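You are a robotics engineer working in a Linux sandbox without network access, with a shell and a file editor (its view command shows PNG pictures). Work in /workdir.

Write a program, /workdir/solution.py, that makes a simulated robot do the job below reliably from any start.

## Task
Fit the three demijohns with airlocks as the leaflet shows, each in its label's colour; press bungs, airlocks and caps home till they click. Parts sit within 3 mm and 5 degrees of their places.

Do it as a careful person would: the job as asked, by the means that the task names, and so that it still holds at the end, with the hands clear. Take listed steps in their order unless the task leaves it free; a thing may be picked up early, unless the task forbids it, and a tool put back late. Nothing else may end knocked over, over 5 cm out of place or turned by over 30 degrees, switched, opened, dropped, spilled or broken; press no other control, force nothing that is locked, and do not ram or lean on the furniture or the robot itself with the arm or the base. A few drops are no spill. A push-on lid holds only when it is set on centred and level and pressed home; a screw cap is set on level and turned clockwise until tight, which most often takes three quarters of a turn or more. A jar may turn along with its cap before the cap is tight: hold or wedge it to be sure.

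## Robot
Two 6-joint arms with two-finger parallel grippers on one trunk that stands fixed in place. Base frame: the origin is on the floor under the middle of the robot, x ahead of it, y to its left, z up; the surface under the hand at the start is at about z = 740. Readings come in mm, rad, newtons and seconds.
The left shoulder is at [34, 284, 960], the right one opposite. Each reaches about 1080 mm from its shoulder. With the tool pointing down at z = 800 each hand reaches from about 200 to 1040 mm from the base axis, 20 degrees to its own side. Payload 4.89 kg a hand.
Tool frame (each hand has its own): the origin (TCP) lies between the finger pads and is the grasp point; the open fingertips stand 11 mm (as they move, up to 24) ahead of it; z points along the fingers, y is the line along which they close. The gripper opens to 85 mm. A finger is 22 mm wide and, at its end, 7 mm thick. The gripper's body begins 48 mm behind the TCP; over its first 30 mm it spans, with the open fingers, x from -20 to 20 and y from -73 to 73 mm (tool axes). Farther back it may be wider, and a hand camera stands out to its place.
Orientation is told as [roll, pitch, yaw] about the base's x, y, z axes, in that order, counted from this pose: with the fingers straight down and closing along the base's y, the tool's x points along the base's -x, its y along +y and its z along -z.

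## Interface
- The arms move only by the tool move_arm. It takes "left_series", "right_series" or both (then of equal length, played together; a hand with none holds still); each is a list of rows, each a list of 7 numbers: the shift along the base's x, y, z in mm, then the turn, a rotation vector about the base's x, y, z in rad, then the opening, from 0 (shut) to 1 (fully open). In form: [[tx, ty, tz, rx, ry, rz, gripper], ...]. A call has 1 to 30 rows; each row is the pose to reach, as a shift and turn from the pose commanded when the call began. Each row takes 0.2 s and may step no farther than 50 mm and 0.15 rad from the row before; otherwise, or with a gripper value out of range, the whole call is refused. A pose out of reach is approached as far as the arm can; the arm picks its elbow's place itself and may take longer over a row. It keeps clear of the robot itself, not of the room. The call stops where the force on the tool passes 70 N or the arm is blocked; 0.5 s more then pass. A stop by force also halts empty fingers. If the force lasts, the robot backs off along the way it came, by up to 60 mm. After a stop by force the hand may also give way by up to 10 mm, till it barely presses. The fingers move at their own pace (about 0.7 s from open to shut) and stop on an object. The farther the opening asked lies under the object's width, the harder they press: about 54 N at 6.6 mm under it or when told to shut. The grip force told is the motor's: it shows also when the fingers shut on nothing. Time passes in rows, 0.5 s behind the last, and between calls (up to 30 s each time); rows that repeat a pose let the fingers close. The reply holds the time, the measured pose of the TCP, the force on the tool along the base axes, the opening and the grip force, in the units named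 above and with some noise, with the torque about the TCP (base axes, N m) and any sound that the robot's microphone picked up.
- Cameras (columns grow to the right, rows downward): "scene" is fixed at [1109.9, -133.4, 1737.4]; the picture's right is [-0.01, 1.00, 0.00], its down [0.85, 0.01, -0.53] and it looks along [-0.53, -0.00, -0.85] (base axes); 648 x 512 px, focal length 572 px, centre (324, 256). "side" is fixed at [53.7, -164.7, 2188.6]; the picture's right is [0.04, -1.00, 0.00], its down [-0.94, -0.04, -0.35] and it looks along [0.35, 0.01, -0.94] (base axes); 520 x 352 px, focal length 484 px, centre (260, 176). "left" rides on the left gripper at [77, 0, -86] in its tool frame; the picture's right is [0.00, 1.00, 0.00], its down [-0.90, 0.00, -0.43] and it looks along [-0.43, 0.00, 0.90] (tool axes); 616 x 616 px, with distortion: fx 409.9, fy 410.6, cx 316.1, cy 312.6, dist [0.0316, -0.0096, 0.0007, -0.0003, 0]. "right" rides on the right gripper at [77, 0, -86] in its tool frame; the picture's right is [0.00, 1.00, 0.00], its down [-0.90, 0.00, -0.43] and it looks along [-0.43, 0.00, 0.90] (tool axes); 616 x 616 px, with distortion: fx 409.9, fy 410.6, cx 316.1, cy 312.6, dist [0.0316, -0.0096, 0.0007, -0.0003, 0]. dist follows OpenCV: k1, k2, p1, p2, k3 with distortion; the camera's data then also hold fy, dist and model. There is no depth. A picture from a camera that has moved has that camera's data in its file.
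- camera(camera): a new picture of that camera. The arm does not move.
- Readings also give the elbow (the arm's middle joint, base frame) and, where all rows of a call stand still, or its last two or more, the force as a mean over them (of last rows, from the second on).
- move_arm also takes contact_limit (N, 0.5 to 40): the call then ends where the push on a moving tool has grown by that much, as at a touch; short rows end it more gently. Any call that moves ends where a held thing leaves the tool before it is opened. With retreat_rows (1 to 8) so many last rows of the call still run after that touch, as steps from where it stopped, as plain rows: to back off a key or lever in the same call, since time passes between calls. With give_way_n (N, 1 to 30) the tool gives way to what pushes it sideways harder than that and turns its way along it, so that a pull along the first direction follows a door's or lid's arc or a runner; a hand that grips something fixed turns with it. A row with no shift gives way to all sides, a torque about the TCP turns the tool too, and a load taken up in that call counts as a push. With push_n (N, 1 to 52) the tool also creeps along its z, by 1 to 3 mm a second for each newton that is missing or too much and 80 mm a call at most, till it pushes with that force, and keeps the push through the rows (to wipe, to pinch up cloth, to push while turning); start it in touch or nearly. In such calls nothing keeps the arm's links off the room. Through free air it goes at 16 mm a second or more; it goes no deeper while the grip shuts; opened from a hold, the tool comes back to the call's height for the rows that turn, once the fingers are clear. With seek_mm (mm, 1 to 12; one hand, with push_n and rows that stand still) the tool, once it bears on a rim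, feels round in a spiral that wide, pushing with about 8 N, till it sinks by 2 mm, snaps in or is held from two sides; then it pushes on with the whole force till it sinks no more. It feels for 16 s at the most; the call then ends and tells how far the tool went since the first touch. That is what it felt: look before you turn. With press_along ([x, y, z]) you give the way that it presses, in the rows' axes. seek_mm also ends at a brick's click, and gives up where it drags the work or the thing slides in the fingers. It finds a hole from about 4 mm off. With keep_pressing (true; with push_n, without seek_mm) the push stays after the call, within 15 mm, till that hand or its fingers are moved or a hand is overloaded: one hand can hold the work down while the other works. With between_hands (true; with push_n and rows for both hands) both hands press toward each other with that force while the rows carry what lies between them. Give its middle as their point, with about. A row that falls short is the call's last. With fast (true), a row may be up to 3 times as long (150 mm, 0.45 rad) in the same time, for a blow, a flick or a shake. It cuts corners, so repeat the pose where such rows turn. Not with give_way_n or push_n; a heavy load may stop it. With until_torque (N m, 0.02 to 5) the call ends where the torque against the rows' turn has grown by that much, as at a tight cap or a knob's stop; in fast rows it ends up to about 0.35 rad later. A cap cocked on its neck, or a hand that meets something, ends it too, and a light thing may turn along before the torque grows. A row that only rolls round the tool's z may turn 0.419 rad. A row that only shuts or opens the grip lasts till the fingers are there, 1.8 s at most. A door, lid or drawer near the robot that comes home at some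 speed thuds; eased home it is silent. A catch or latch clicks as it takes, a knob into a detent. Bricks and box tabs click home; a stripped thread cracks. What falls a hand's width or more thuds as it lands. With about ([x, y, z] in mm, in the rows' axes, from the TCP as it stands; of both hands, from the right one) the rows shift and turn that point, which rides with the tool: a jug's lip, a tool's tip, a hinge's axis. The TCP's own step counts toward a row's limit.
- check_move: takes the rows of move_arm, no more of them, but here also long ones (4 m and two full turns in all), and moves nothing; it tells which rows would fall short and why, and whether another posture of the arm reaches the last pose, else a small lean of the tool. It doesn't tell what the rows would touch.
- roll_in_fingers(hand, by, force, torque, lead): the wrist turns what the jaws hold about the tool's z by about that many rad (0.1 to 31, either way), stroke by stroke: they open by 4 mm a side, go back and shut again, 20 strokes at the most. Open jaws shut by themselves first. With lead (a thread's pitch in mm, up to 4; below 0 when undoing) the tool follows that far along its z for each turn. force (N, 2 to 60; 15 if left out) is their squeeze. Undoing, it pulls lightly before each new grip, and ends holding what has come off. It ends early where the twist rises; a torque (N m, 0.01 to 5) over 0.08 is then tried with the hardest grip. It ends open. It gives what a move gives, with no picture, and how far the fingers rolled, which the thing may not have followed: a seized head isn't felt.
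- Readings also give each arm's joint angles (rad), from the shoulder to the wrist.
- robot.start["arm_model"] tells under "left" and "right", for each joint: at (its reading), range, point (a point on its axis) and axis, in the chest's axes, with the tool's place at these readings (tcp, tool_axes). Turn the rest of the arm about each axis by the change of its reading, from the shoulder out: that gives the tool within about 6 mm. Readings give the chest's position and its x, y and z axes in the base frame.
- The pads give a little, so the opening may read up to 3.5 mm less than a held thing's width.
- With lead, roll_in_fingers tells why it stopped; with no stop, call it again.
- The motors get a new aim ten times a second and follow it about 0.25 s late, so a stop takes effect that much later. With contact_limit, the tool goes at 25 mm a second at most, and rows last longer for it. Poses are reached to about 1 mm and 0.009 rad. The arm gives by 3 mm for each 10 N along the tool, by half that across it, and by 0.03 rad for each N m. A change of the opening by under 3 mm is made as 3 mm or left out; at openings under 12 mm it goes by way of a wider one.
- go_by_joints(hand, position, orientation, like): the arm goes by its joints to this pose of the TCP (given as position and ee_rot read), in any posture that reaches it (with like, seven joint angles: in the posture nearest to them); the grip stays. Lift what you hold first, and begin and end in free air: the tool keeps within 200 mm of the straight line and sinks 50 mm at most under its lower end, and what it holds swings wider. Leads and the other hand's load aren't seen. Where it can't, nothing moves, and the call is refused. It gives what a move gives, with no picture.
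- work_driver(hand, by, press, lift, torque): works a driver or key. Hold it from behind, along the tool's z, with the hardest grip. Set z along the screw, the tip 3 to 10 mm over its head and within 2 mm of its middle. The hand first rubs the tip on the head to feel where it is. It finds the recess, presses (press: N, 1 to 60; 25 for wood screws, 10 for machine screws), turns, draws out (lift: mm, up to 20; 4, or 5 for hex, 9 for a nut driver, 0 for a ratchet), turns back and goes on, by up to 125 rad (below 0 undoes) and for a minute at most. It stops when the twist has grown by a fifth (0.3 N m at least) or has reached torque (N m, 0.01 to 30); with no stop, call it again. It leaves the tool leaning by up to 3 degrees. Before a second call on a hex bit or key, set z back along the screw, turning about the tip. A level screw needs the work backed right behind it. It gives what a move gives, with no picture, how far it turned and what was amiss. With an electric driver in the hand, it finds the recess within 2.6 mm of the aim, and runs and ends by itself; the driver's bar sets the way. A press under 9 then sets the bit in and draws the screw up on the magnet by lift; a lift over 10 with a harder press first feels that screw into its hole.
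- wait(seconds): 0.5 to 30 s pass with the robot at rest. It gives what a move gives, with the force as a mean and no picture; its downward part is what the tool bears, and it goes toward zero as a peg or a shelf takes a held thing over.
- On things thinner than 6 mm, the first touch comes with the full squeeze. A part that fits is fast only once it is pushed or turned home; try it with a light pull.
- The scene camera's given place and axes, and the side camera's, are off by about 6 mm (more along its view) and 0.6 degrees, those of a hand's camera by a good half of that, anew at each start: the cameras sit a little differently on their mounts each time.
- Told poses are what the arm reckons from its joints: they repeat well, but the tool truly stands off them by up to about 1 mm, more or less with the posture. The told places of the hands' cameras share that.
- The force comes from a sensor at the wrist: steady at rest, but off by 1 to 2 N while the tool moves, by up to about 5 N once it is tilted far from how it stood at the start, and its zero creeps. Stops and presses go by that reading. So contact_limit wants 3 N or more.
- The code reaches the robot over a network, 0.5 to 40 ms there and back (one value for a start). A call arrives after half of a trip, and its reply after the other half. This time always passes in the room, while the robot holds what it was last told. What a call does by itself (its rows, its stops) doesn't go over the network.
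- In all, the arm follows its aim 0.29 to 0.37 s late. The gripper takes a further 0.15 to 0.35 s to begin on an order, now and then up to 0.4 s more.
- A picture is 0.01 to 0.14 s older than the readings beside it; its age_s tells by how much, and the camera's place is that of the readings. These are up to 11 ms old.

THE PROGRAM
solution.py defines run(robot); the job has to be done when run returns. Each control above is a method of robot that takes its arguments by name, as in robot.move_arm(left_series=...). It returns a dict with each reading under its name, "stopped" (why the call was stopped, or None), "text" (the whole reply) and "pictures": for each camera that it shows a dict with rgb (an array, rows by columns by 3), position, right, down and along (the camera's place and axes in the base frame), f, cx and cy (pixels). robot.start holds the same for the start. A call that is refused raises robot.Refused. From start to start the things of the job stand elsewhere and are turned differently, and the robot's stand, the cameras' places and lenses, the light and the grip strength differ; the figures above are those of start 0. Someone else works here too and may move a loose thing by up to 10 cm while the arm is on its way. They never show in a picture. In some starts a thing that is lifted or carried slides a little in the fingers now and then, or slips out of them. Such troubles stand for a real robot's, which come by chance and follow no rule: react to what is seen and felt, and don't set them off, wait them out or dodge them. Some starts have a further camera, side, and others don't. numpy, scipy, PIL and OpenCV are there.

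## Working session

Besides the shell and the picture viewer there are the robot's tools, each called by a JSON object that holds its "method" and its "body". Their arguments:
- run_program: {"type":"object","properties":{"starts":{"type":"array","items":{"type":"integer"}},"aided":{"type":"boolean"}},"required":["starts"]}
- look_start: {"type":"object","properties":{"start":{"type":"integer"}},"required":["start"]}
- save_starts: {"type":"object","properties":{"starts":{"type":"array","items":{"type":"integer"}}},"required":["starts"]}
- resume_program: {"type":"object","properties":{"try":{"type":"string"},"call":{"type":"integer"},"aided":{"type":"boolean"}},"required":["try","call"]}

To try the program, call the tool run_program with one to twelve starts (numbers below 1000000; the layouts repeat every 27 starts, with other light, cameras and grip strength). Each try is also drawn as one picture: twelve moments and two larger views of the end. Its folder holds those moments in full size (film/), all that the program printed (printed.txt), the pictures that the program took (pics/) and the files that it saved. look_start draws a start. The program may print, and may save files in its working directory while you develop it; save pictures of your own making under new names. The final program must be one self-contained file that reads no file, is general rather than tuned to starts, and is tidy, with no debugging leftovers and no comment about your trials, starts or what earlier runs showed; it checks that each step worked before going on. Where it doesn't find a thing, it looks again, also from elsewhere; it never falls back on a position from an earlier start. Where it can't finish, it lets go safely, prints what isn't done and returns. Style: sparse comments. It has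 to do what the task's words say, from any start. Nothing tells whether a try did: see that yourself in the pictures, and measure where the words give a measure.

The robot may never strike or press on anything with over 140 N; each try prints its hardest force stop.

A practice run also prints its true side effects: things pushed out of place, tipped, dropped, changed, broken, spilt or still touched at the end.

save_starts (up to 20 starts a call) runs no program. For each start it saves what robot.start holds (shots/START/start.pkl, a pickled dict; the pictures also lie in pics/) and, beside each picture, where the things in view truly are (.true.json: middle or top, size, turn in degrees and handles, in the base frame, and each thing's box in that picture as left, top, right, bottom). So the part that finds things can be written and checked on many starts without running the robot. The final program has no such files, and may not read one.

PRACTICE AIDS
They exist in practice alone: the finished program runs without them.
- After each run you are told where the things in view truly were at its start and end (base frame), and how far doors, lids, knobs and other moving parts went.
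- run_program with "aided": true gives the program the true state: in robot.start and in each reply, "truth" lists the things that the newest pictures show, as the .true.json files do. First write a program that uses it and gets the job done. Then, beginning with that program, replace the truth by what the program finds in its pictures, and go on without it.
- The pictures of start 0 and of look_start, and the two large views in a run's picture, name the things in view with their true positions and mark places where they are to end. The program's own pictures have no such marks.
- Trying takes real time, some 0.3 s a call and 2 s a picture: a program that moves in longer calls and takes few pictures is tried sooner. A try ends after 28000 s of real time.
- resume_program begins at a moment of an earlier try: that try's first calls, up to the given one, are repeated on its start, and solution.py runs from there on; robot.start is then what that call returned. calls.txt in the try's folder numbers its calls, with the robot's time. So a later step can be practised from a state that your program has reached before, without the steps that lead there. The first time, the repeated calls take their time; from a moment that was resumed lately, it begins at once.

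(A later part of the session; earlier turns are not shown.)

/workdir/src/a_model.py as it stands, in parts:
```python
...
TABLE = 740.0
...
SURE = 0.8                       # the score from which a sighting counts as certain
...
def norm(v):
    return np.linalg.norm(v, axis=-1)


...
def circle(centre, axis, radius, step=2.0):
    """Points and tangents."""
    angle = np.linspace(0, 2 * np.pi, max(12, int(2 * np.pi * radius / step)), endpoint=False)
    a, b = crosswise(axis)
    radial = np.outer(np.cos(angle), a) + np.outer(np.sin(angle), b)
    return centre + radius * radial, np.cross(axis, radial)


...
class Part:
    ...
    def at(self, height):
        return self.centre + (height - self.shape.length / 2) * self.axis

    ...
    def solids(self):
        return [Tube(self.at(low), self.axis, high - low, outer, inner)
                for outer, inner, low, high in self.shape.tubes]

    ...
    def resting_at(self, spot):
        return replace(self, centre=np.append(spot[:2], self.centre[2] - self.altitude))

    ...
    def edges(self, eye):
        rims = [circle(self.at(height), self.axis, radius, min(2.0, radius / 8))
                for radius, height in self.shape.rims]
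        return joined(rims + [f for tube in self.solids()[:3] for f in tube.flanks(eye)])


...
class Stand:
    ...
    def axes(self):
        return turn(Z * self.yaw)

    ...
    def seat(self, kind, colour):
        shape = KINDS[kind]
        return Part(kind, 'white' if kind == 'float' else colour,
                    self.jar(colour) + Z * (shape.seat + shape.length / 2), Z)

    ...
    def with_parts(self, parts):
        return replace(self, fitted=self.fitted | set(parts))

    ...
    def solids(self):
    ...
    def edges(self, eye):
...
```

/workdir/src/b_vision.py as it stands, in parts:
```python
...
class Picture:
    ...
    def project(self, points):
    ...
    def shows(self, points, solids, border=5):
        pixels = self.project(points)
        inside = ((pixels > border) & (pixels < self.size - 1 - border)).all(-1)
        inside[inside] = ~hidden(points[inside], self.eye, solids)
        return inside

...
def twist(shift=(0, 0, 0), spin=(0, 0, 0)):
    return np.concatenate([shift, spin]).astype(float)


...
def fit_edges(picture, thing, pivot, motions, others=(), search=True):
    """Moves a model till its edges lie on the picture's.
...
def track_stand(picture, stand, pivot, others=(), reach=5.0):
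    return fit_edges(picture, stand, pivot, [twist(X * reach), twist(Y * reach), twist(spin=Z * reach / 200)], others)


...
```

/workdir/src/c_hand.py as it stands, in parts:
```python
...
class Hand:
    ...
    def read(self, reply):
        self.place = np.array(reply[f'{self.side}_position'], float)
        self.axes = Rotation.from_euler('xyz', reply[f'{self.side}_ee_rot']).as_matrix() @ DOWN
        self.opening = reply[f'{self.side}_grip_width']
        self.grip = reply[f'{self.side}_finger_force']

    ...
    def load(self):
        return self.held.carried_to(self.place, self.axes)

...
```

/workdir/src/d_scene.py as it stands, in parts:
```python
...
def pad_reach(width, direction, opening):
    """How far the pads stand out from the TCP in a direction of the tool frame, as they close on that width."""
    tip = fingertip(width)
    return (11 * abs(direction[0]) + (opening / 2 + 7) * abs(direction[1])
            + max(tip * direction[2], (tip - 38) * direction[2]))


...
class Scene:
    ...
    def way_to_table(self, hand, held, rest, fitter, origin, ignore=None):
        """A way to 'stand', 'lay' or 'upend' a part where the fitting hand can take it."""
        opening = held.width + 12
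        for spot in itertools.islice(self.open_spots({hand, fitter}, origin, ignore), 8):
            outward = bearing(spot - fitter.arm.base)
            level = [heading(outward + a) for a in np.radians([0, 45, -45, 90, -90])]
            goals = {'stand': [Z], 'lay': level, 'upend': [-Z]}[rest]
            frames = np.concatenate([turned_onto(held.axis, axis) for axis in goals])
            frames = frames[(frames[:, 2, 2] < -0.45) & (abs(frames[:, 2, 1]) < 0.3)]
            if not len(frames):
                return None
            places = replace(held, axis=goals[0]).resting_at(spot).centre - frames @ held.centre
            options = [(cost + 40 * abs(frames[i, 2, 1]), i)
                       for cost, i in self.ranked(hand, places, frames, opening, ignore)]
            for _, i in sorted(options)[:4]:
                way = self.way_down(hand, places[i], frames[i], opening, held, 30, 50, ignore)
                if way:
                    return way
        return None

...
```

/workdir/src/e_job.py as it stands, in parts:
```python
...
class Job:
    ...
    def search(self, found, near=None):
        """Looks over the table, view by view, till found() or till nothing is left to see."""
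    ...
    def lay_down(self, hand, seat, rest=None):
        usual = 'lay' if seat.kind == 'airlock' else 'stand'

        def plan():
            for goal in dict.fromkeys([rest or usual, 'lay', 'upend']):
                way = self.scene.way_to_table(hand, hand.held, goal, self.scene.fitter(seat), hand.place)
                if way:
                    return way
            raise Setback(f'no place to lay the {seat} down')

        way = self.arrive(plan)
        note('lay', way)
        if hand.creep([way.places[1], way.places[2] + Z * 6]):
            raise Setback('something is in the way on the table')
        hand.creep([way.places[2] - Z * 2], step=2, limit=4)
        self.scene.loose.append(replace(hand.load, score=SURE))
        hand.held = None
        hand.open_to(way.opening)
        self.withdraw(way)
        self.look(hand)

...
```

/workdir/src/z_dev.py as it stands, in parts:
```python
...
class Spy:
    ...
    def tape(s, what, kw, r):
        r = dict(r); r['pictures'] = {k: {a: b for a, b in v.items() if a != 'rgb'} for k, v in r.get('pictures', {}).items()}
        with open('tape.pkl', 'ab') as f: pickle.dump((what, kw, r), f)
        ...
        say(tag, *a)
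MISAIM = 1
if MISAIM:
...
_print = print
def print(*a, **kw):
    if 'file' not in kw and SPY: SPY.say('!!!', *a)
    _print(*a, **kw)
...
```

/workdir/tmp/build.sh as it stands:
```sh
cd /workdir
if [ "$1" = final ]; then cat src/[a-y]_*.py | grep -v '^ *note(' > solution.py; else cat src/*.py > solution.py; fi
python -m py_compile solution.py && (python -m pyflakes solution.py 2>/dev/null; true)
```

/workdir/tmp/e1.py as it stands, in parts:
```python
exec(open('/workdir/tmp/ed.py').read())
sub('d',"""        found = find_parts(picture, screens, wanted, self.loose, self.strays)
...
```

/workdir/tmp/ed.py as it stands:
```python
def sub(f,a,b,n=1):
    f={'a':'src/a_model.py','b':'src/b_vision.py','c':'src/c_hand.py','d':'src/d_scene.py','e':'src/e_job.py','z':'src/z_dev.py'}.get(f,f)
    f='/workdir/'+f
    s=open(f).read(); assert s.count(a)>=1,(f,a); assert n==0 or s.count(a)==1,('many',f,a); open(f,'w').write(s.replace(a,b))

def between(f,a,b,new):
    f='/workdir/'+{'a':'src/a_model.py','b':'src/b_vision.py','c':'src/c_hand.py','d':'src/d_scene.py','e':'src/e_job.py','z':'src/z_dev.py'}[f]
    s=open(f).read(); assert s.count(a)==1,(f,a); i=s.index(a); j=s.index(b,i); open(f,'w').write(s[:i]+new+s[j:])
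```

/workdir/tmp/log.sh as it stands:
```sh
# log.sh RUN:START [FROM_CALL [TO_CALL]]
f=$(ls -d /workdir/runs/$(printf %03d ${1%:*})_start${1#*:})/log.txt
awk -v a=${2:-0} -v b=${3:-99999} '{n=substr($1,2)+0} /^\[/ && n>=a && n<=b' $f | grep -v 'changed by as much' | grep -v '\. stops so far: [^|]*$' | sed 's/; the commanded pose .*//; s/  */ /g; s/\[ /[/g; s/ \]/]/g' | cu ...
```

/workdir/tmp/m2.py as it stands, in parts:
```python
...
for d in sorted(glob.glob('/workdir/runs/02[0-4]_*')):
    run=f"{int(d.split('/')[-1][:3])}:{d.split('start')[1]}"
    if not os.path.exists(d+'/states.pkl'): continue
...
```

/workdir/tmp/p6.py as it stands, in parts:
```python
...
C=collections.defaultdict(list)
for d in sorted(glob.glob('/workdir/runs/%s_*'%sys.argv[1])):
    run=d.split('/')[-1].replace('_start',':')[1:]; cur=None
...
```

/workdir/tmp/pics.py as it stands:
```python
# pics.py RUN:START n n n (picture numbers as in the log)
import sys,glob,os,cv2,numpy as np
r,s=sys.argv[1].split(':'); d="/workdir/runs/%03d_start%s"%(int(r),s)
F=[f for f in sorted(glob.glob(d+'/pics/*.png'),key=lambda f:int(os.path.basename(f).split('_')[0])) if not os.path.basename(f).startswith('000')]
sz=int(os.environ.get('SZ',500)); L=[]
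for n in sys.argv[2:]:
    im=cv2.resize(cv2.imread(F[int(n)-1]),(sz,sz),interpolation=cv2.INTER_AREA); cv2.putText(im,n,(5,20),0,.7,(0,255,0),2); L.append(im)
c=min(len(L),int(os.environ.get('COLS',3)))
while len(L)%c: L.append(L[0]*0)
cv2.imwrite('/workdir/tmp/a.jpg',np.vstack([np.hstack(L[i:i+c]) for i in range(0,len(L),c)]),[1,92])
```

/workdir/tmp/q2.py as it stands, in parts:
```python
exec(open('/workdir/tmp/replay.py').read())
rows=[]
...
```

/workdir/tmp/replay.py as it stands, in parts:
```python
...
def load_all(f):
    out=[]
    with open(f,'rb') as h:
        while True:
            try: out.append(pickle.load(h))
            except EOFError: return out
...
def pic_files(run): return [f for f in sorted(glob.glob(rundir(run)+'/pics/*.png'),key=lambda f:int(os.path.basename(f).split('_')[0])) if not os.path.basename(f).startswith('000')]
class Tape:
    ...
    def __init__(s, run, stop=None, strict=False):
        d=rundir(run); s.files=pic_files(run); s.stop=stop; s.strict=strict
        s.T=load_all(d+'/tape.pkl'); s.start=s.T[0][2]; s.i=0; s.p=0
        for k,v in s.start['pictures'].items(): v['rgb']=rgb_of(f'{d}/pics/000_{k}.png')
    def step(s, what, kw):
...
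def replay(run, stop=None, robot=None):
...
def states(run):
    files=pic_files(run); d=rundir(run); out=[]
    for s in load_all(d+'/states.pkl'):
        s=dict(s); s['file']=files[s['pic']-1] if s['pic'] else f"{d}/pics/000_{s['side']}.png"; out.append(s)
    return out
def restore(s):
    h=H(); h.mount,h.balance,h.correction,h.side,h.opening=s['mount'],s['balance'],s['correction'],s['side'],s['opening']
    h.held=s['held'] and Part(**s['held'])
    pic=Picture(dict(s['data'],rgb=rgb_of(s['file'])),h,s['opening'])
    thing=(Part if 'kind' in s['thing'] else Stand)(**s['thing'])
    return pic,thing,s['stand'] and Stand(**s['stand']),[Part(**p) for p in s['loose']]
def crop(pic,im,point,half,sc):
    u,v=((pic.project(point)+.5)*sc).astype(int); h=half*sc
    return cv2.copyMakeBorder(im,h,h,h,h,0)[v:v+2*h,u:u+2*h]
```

View /workdir/tmp/a.jpg

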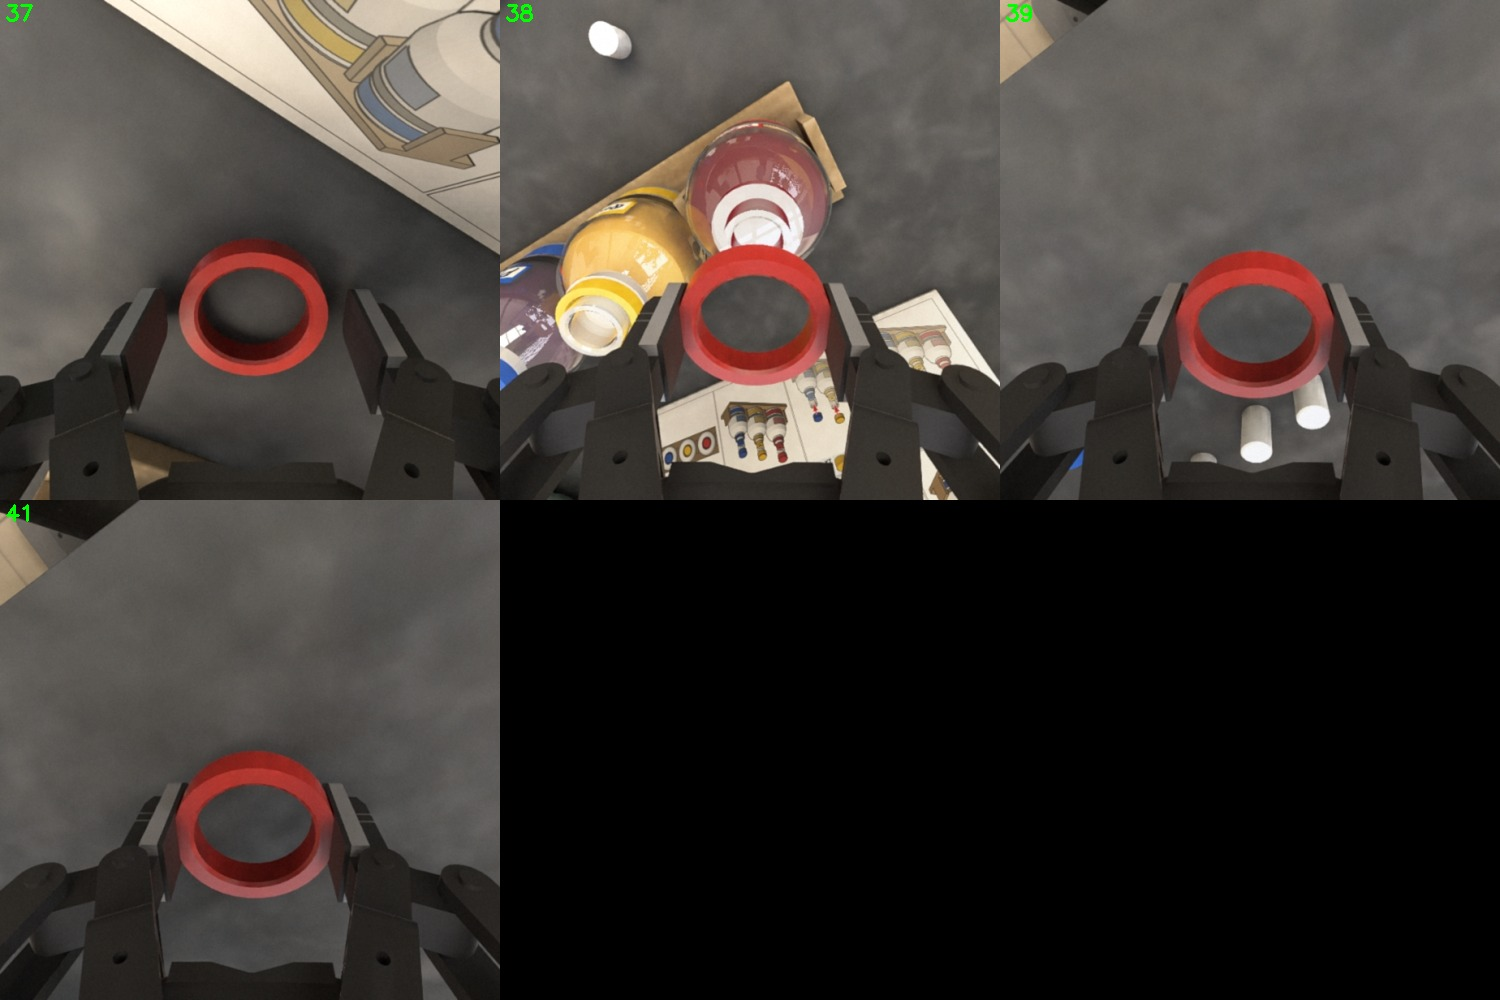

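```bash
cd /workdir && export OMP_NUM_THREADS=1 && python - <<'EOF'
exec(open('/workdir/tmp/ed.py').read())
sub('d',"""            places = replace(held, axis=goals[0]).resting_at(spot).centre - frames @ held.centre
""","""            places = replace(held, axis=goals[0]).resting_at(spot).centre - frames @ held.centre
            pads = [pad_reach(held.width, -axes[2], opening) for axes in frames]
            places[:, 2] = np.maximum(places[:, 2], TABLE + np.array(pads))
""")
sub('e',"self.scene.loose.append(replace(hand.load, score=SURE))","self.scene.loose.append(replace(hand.load.resting_at(hand.load.centre), score=SURE))")
EOF
cat > tmp/fl1.py <<'EOF'
# offset of each placed float from its airlock, from the picture after the release
exec(open('/workdir/tmp/replay.py').read())
def note(*a): pass
out=[]; tiles=[]
for d in sorted(glob.glob('/workdir/runs/%s_*'%sys.argv[1])):
    run=f"{int(d.split('/')[-1][:3])}:{d.split('start')[1]}"
    S=[s for s in states(run) if s['tag']=='mouth' and s['held']['kind']=='float']
    S=list({s['thing']['focus']:s for s in S}.values())
    T=[r for w,k,r in load_all(d+'/tape.pkl') if w=='camera']; files=pic_files(run)
    for s in S:
        n=s['pic']; data=T[n]['pictures'].get(s['side'])
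        if not data: continue
        pic,t,st,lo=restore(dict(s,data=data,file=files[n],opening=32,held=None)); col=t.focus
        st=st.with_parts([(col,'float')])
        whole=track_stand(pic,st,st.centre,reach=3)
        cup=whole.thing.seat('airlock',col); seat=whole.thing.seat('float',col)
        fit=fit_edges(pic,seat,seat.centre,[twist(X*4),twist(Y*4)],cup.solids())
        off=(fit.thing.centre-seat.centre)[:2]
        out.append(norm(off))
        if len(sys.argv)>2 or norm(off)>2: _print(run,col,n+1,off,f'{fit.support:.2f}/{fit.count} {whole.support:.2f}')
        if len(tiles)<12:
            sc=3; im=cv2.resize(pic.data['rgb'],None,fx=sc,fy=sc)[...,::-1].copy()
            for m,c,o in((fit.thing,(0,255,0),cup.solids()),(cup,(255,0,255),fit.thing.solids())):
                P,_=m.edges(pic.eye); P=P[pic.shows(P,pic.gripper+m.solids()+o)]
                for u,v in (pic.project(P)+.5)*sc: cv2.circle(im,(int(u),int(v)),1,c,-1)
            tiles.append(crop(pic,im,seat.at(25),60,sc))
_print(len(out),np.percentile(out,[50,75,90,99,100]))
cv2.imwrite('/workdir/tmp/a.jpg',np.vstack([np.hstack(tiles[i:i+4]) for i in range(0,12,4)]))
EOF
python tmp/fl1.py '02[1-4]'; python tmp/fl1.py 025 all
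```

```text
21:14 yellow 87 [-0.31  2.22] 0.58/153 0.80
23:100 red 141 [-0.16 -2.26] 0.74/123 0.67
24:112 blue 75 [-0.88  2.06] 0.65/154 0.87
24:116 blue 89 [ 1.6  -3.62] 0.70/157 0.63
106 [0.74 1.   1.41 2.26 3.96]
25:102 blue 73 [2.07 1.37] 0.73/151 0.70
25:102 yellow 78 [-2.41  0.73] 0.68/136 0.70
25:102 red 83 [-0.31  1.94] 0.68/141 0.68
25:103 blue 115 [-1.52 -0.22] 0.65/138 0.76
25:103 yellow 120 [ 0.16 -1.2 ] 0.67/140 0.81
25:105 blue 80 [ 1.24 -2.43] 0.52/143 0.78
25:105 yellow 85 [-1.1   1.96] 0.62/138 0.73
25:105 red 90 [-0.13 -2.06] 0.54/135 0.72
25:112 blue 77 [0.65 0.04] 0.64/154 0.90
25:112 yellow 82 [-0.39  0.42] 0.58/139 0.66
25:112 red 87 [-0.05  1.9 ] 0.62/142 0.77
25:113 blue 69 [1.6 0.4] 0.66/146 0.74
25:113 yellow 75 [-0.78  2.52] 0.67/138 0.73
25:113 red 80 [ 2.74 -0.46] 0.53/156 0.71
25:115 blue 71 [-1.32  0.55] 0.66/137 0.76
25:115 yellow 76 [ 0.54 -2.04] 0.63/146 0.72
25:115 red 81 [ 0.05 -0.81] 0.74/143 0.83
25:116 blue 82 [ 1.04 -0.46] 0.64/144 0.79
25:116 yellow 88 [ 2.07 -1.95] 0.72/123 0.67
25:116 red 94 [-1.72 -1.89] 0.69/125 0.73
25:17 blue 68 [-0.6  -0.57] 0.66/139 0.75
25:17 yellow 73 [-1.81  0.6 ] 0.68/138 0.75
25:17 red 79 [2.38 1.09] 0.69/156 0.77
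23 [1.96 2.54 2.71 2.83 2.84]
```

View /workdir/tmp/a.jpg

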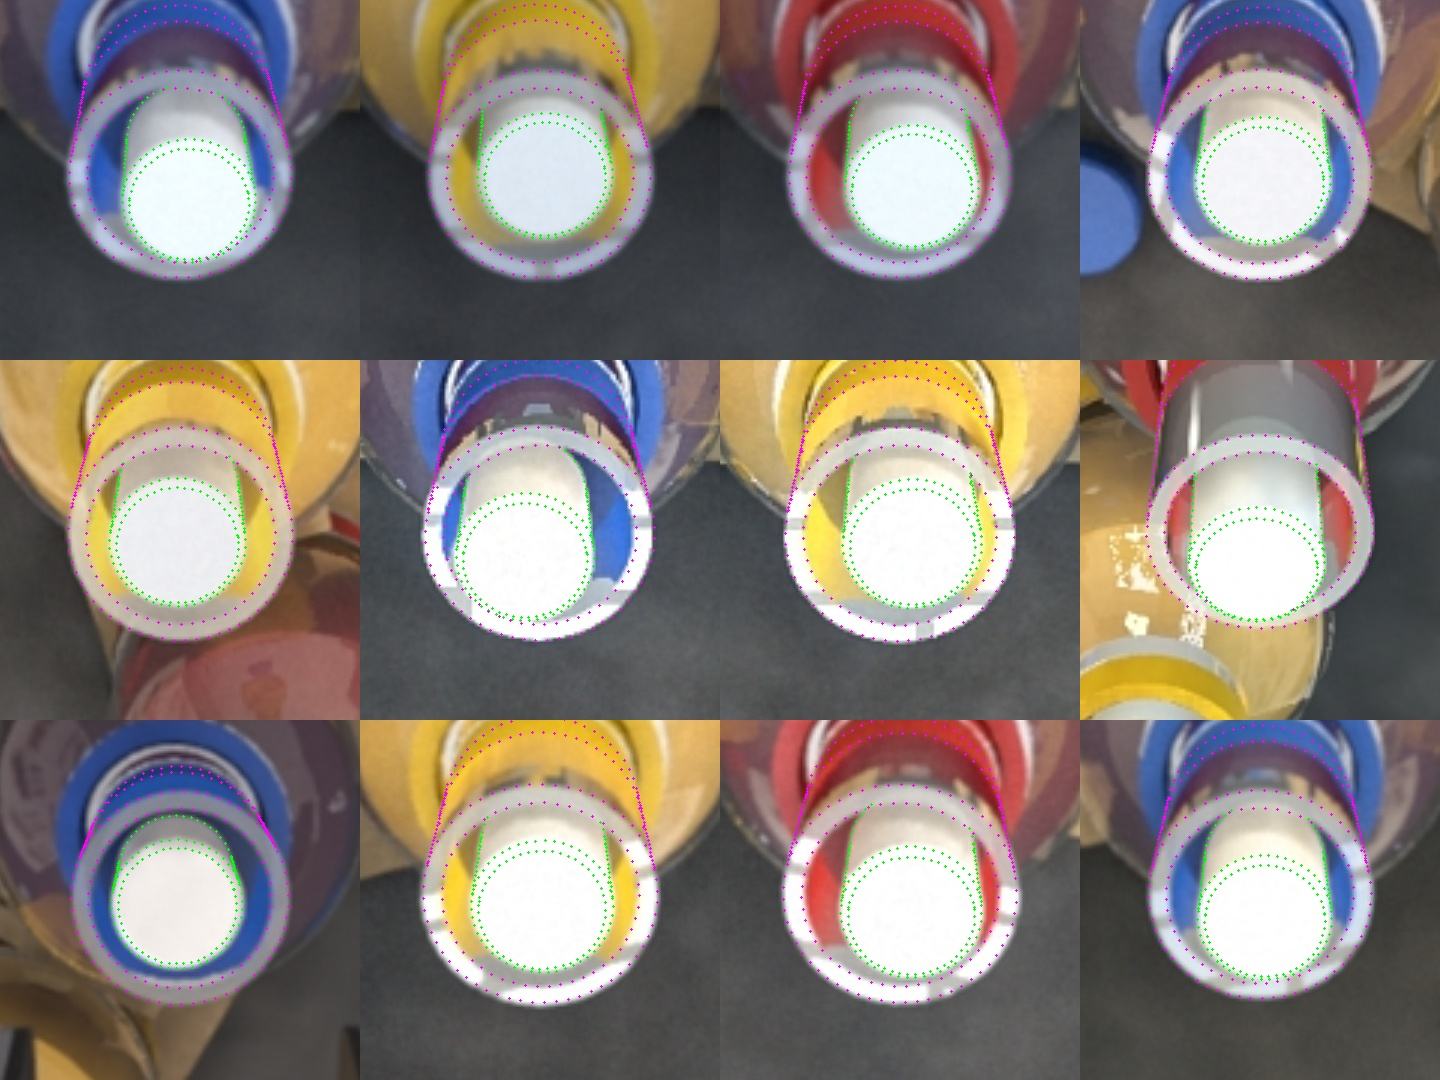

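```bash
cd /workdir && export OMP_NUM_THREADS=1 && python tmp/pics.py 24:116 87 88 89; n=$(grep "airlock blue" runs/024_start116/log.txt | head -1 | sed 's/\[\([0-9]*\).*/\1/'); W=150 bash tmp/log.sh 24:116 $n 999 | grep "=====\|mouth\|desc\|pushed\|pressed\|straight\|!!!" | head -50
```

```text
[257 p62 604s] ===== airlock blue real 814 in robot 593
[272 p66 635s] mouth right 0.78/175 [820. -139.2] 0.4
[273 p66 637s] descended 1.0 15.2 20.0 F [0.7, 0.9, -0.3] w 36.8 25.9
[274 p66 652s] pushed -17.6 click F [-1.1, 1.0, 6.3] w 37.2 28.7
[277 p66 657s] ===== airlock yellow real 886 in robot 664
[292 p70 693s] mouth right 0.66/175 [820.6 -139.1] -0.2
[295 p70 698s] descended 1.0 9.5 20.0 F [0.3, 0.5, -0.3] w 37.6 27.9
[297 p70 701s] pushed -0.7 click F [-0.9, -1.6, 3.4] w 37.6 28.9
[300 p70 708s] ===== airlock red real 943 in robot 719
[314 p73 745s] !!! Trying again: the red airlock is not in the fingers
[347 p83 833s] mouth right 0.79/177 [822.3 -139.2] 0.7
[349 p83 836s] descended 1.0 15.0 20.0 F [-1.1, -0.7, -0.7] w 36.8 27.4
[350 p83 852s] pushed -7.4 click F [-3.0, -0.8, 2.1] w 37.2 29.8
[353 p83 857s] ===== float blue real 1120 in robot 879
[366 p87 888s] mouth right 0.42/274 [821.5 -141.5] -0.4
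[369 p88 890s] mouth right 0.47/278 [821.6 -141.5] -0.4
[370 p88 894s] descended 1.0 2.8 28.0 F [1.6, -0.2, 1.8] w 22.5 16.4
[374 p89 898s] ===== float yellow real 1166 in robot 921
[388 p93 935s] mouth left 0.70/292 [821.3 -139.4] -0.1
[389 p93 939s] descended 1.0 1.4 28.0 F [1.0, 1.2, 0.8] w 22.5 17.7
[393 p94 943s] ===== float red real 1213 in robot 966
[407 p98 979s] mouth right 0.68/288 [819.4 -139.2] 0.0
[409 p98 984s] descended 1.0 0.5 28.0 F [1.3, 0.3, 2.4] w 22.5 18.3
[413 p99 988s] ===== cap blue real 1257 in robot 1008
[426 p103 1017s] mouth right 0.55/209 [821.2 -140.9] -0.5
[428 p103 1021s] descended 1.0 6.7 7.0 F [1.4, 0.1, 1.9] w 45.1 36.6
[430 p103 1024s] pushed 0.9 F [1.4, 1.4, 4.8] w 45.1 34.6
[440 p104 1041s] pressed 0.5 click F [0.6, 0.1, 4.3] w 23.9 0.1
[442 p104 1044s] ===== cap yellow real 1327 in robot 1075
[455 p108 1068s] mouth right 0.65/237 [819.6 -139.1] 0.1
[456 p108 1072s] descended 1.0 4.6 7.0 F [1.2, -0.6, 0.5] w 45.1 37.3
[458 p108 1075s] pushed -4.3 click F [2.2, -2.1, 4.3] w 45.1 36.2
[461 p108 1080s] ===== cap red real 1375 in robot 1121
[491 p116 1156s] mouth right 0.72/195 [818.9 -137.9] -0.1
[493 p116 1160s] descended 1.0 4.3 7.0 F [1.2, -1.2, 0.7] w 45.6 41.1
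[495 p116 1163s] pushed -5.3 click F [2.5, -2.6, 3.2] w 45.6 41.8
[501 p117 1174s] straight blue cap 0.69/190 off [1.4 -2. 0.] bare 0.87/269 [819.5 -138.5] 0.0 
[504 p118 1177s] straight yellow cap 0.71/190 off [0.2 0.4 0.] bare 0.85/376 [819.3 -139.6] -0.0 
[507 p119 1181s] straight red cap 0.79/192 off [0.3 0.4 0.] bare 0.84/287 [819.5 -139.1] 0.0 
[507 p119 1181s] ===== cap blue real 1489 in robot 1222
[517 p120 1199s] pressed -0.3 F [0.7, 2.1, 5.0] w 23.5 1.2
[522 p121 1204s] straight blue cap 0.71/190 off [0. -1.6 0.] bare 0.89/251 [819.8 -137.8] 0.1 
[523 p121 1208s] !!! All three demijohns are fitted.
[523 p121 1208s] !!! calls 523 pics 121 clock 1208 real 1528 in robot 1260
```

View /workdir/tmp/a.jpg

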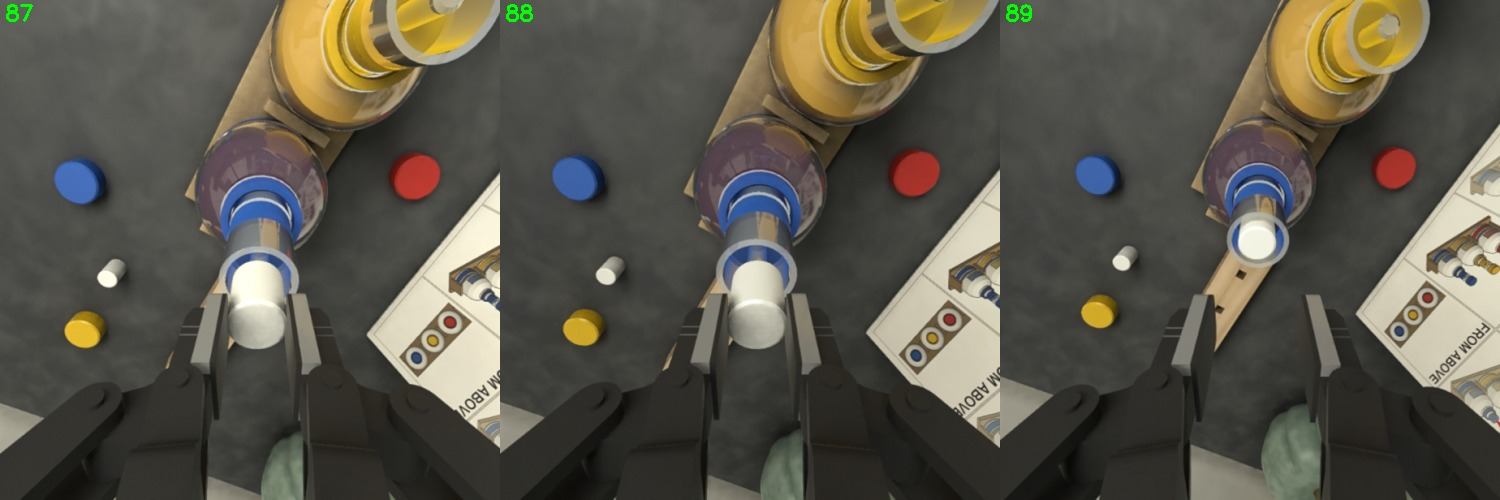

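```bash
cd /workdir && python - <<'EOF'
import glob,re,numpy as np
n=0
for d in sorted(glob.glob('runs/0[12]*_*')):
    if d<'runs/016': continue
    kind=None; out=[]
    try: L=open(d+'/log.txt').read().split('\n')
    except FileNotFoundError: continue
    for l in L:
        m=re.search(r'===== (\w+) (\w+)',l)
        if m: kind=m[1]
        m=re.search(r' p(\d+) .*hold ([\d.]+)/(\d+) moved \[([^\]]*)\] ([-\d.]+)deg',l)
        if m:
            n+=1; v=np.array(m[4].split(),float)
            if float(m[2])<0.45 or np.linalg.norm(v)>3 or abs(float(m[5]))>4: out.append(f"{kind[:3] if kind else ''} p{m[1]} {m[2]} {v[0]:.0f},{v[2]:.0f} {float(m[5]):.0f}°")
    if out: print(d[6:].replace('_start',':'),' | '.join(out[:7]))
print(n)
EOF
```

```text
20:10 bun p43 0.36 -0,1 -0° | bun p48 0.40 -1,1 -0° | bun p53 0.41 -0,1 -0°
20:11 bun p41 0.64 -0,4 -0° | bun p45 0.44 -0,2 0° | bun p50 0.43 -1,2 -0°
20:12 bun p45 0.44 -0,-0 2° | bun p50 0.37 -0,0 0° | air p84 0.73 -1,5 -5°
20:2 bun p51 0.38 -0,1 0°
20:5 bun p62 0.35 -1,0 0° | bun p67 0.44 -1,0 -0° | bun p72 0.40 -0,0 0°
20:7 bun p50 0.44 -0,-1 -0° | bun p55 0.44 -0,1 0° | bun p60 0.40 -0,2 0° | cap p109 0.82 1,3 0°
20:9 bun p41 0.43 -1,0 0°
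21:13 bun p57 0.42 0,-0 0°
21:14 bun p42 0.41 -0,0 -0° | bun p52 0.41 -0,0 -0°
21:15 bun p46 0.41 -0,0 -0° | bun p56 0.43 -0,1 0°
21:17 bun p34 0.42 -1,2 -0° | bun p47 0.43 -0,0 0°
21:18 bun p37 0.40 -0,1 -0° | bun p42 0.42 -0,1 -0°
21:20 bun p48 0.42 -1,1 0° | bun p53 0.37 -0,1 0° | bun p58 0.36 -0,1 0°
21:21 bun p37 0.43 -1,0 -0° | bun p42 0.40 -1,0 -0° | bun p47 0.40 -1,1 -0°
21:22 col p21 0.80 0,-0 6° | col p23 0.78 0,-0 5°
21:23 bun p63 0.37 0,-0 -5° | bun p64 0.42 -0,0 -0° | bun p68 0.43 0,0 -0° | bun p72 0.42 -1,1 0° | cap p116 0.81 -0,-4 0°
21:24 bun p42 0.41 -0,1 0°
22:13 bun p60 0.44 -1,0 -0° | air p73 0.82 -2,2 -3°
22:14 col p34 0.84 0,-0 4° | bun p44 0.39 -0,0 0° | bun p49 0.44 -1,0 0° | bun p54 0.44 -1,0 -0°
22:15 bun p38 0.44 -0,0 -0°
22:18 bun p47 0.43 -1,1 0°
22:20 bun p41 0.43 -1,1 -0° | bun p46 0.42 -1,1 -0°
22:21 bun p34 0.42 -1,0 -0° | bun p39 0.40 -1,1 -0° | bun p44 0.38 -1,1 -0°
22:25 bun p45 0.39 -0,0 -0° | bun p53 0.41 -1,2 0° | flo p82 0.74 -0,3 0°
22:26 bun p38 0.41 -1,1 -0° | bun p48 0.33 -1,-1 0°
22:3 bun p38 0.43 -1,2 0°
23:101 bun p43 0.41 -1,2 0° | bun p48 0.43 -1,2 -0°
23:102 bun p34 0.43 -1,1 0° | bun p39 0.44 -1,1 0° | bun p44 0.41 -1,2 0°
23:103 bun p97 0.44 -1,1 -0° | bun p107 0.42 -1,1 -0°
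23:104 bun p35 0.42 -0,1 -0° | bun p40 0.41 -0,0 -0° | bun p45 0.38 -0,1 0°
23:105 bun p39 0.43 0,0 1° | flo p79 0.83 -2,2 -0° | flo p83 0.43 3,-1 6° | flo p84 0.77 -2,-0 -6°
23:106 bun p42 0.40 -1,1 -0°
23:107 bun p44 0.42 -1,1 0°
23:109 bun p42 0.41 -0,0 -0°
24:103 bun p55 0.41 -1,1 -0°
24:106 bun p41 0.39 -0,1 0° | bun p46 0.43 -1,1 -0°
24:110 bun p40 0.42 -1,0 -0° | bun p45 0.41 -1,2 -0°
24:112 bun p42 0.44 -0,1 -0° | bun p52 0.40 -1,0 -0°
24:113 bun p35 0.44 -1,2 -0° | bun p40 0.39 -0,0 0° | bun p45 0.36 -1,1 -0°
24:116 cap p111 0.60 3,-3 0°
25:102 col p31 0.48 0,6 -7° | col p33 0.68 -0,-7 -3° | bun p50 0.43 -1,1 0°
25:103 col p38 0.72 -0,-5 0° | col p39 0.78 0,-6 -0° | bun p89 0.42 0,4 -5° | bun p99 0.43 -0,1 -0°
25:105 col p22 0.47 -0,4 -0° | air p59 0.79 -2,10 -5°
25:112 col p24 0.49 0,4 0° | col p26 0.40 0,-0 0° | col p33 0.32 1,6 7° | bun p43 0.43 -1,1 -0° | bun p53 0.43 -0,1 -0°
25:113 bun p41 0.43 -1,0 0° | bun p47 0.37 0,-1 3°
25:115 col p19 0.73 -0,-4 0° | bun p40 0.37 -0,0 0° | bun p45 0.44 -1,2 0° | bun p51 0.38 -1,1 0°
25:116 bun p54 0.42 -1,0 -0°
1886
```

```bash
cd /workdir && sed -i 's/^MISAIM = 1/MISAIM = 0/' src/z_dev.py && bash tmp/build.sh && grep -n "^MISAIM\|^DROPS" solution.py && cp -r src old/src_run26
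```

```text
2168:DROPS = 0
2257:MISAIM = 0
```

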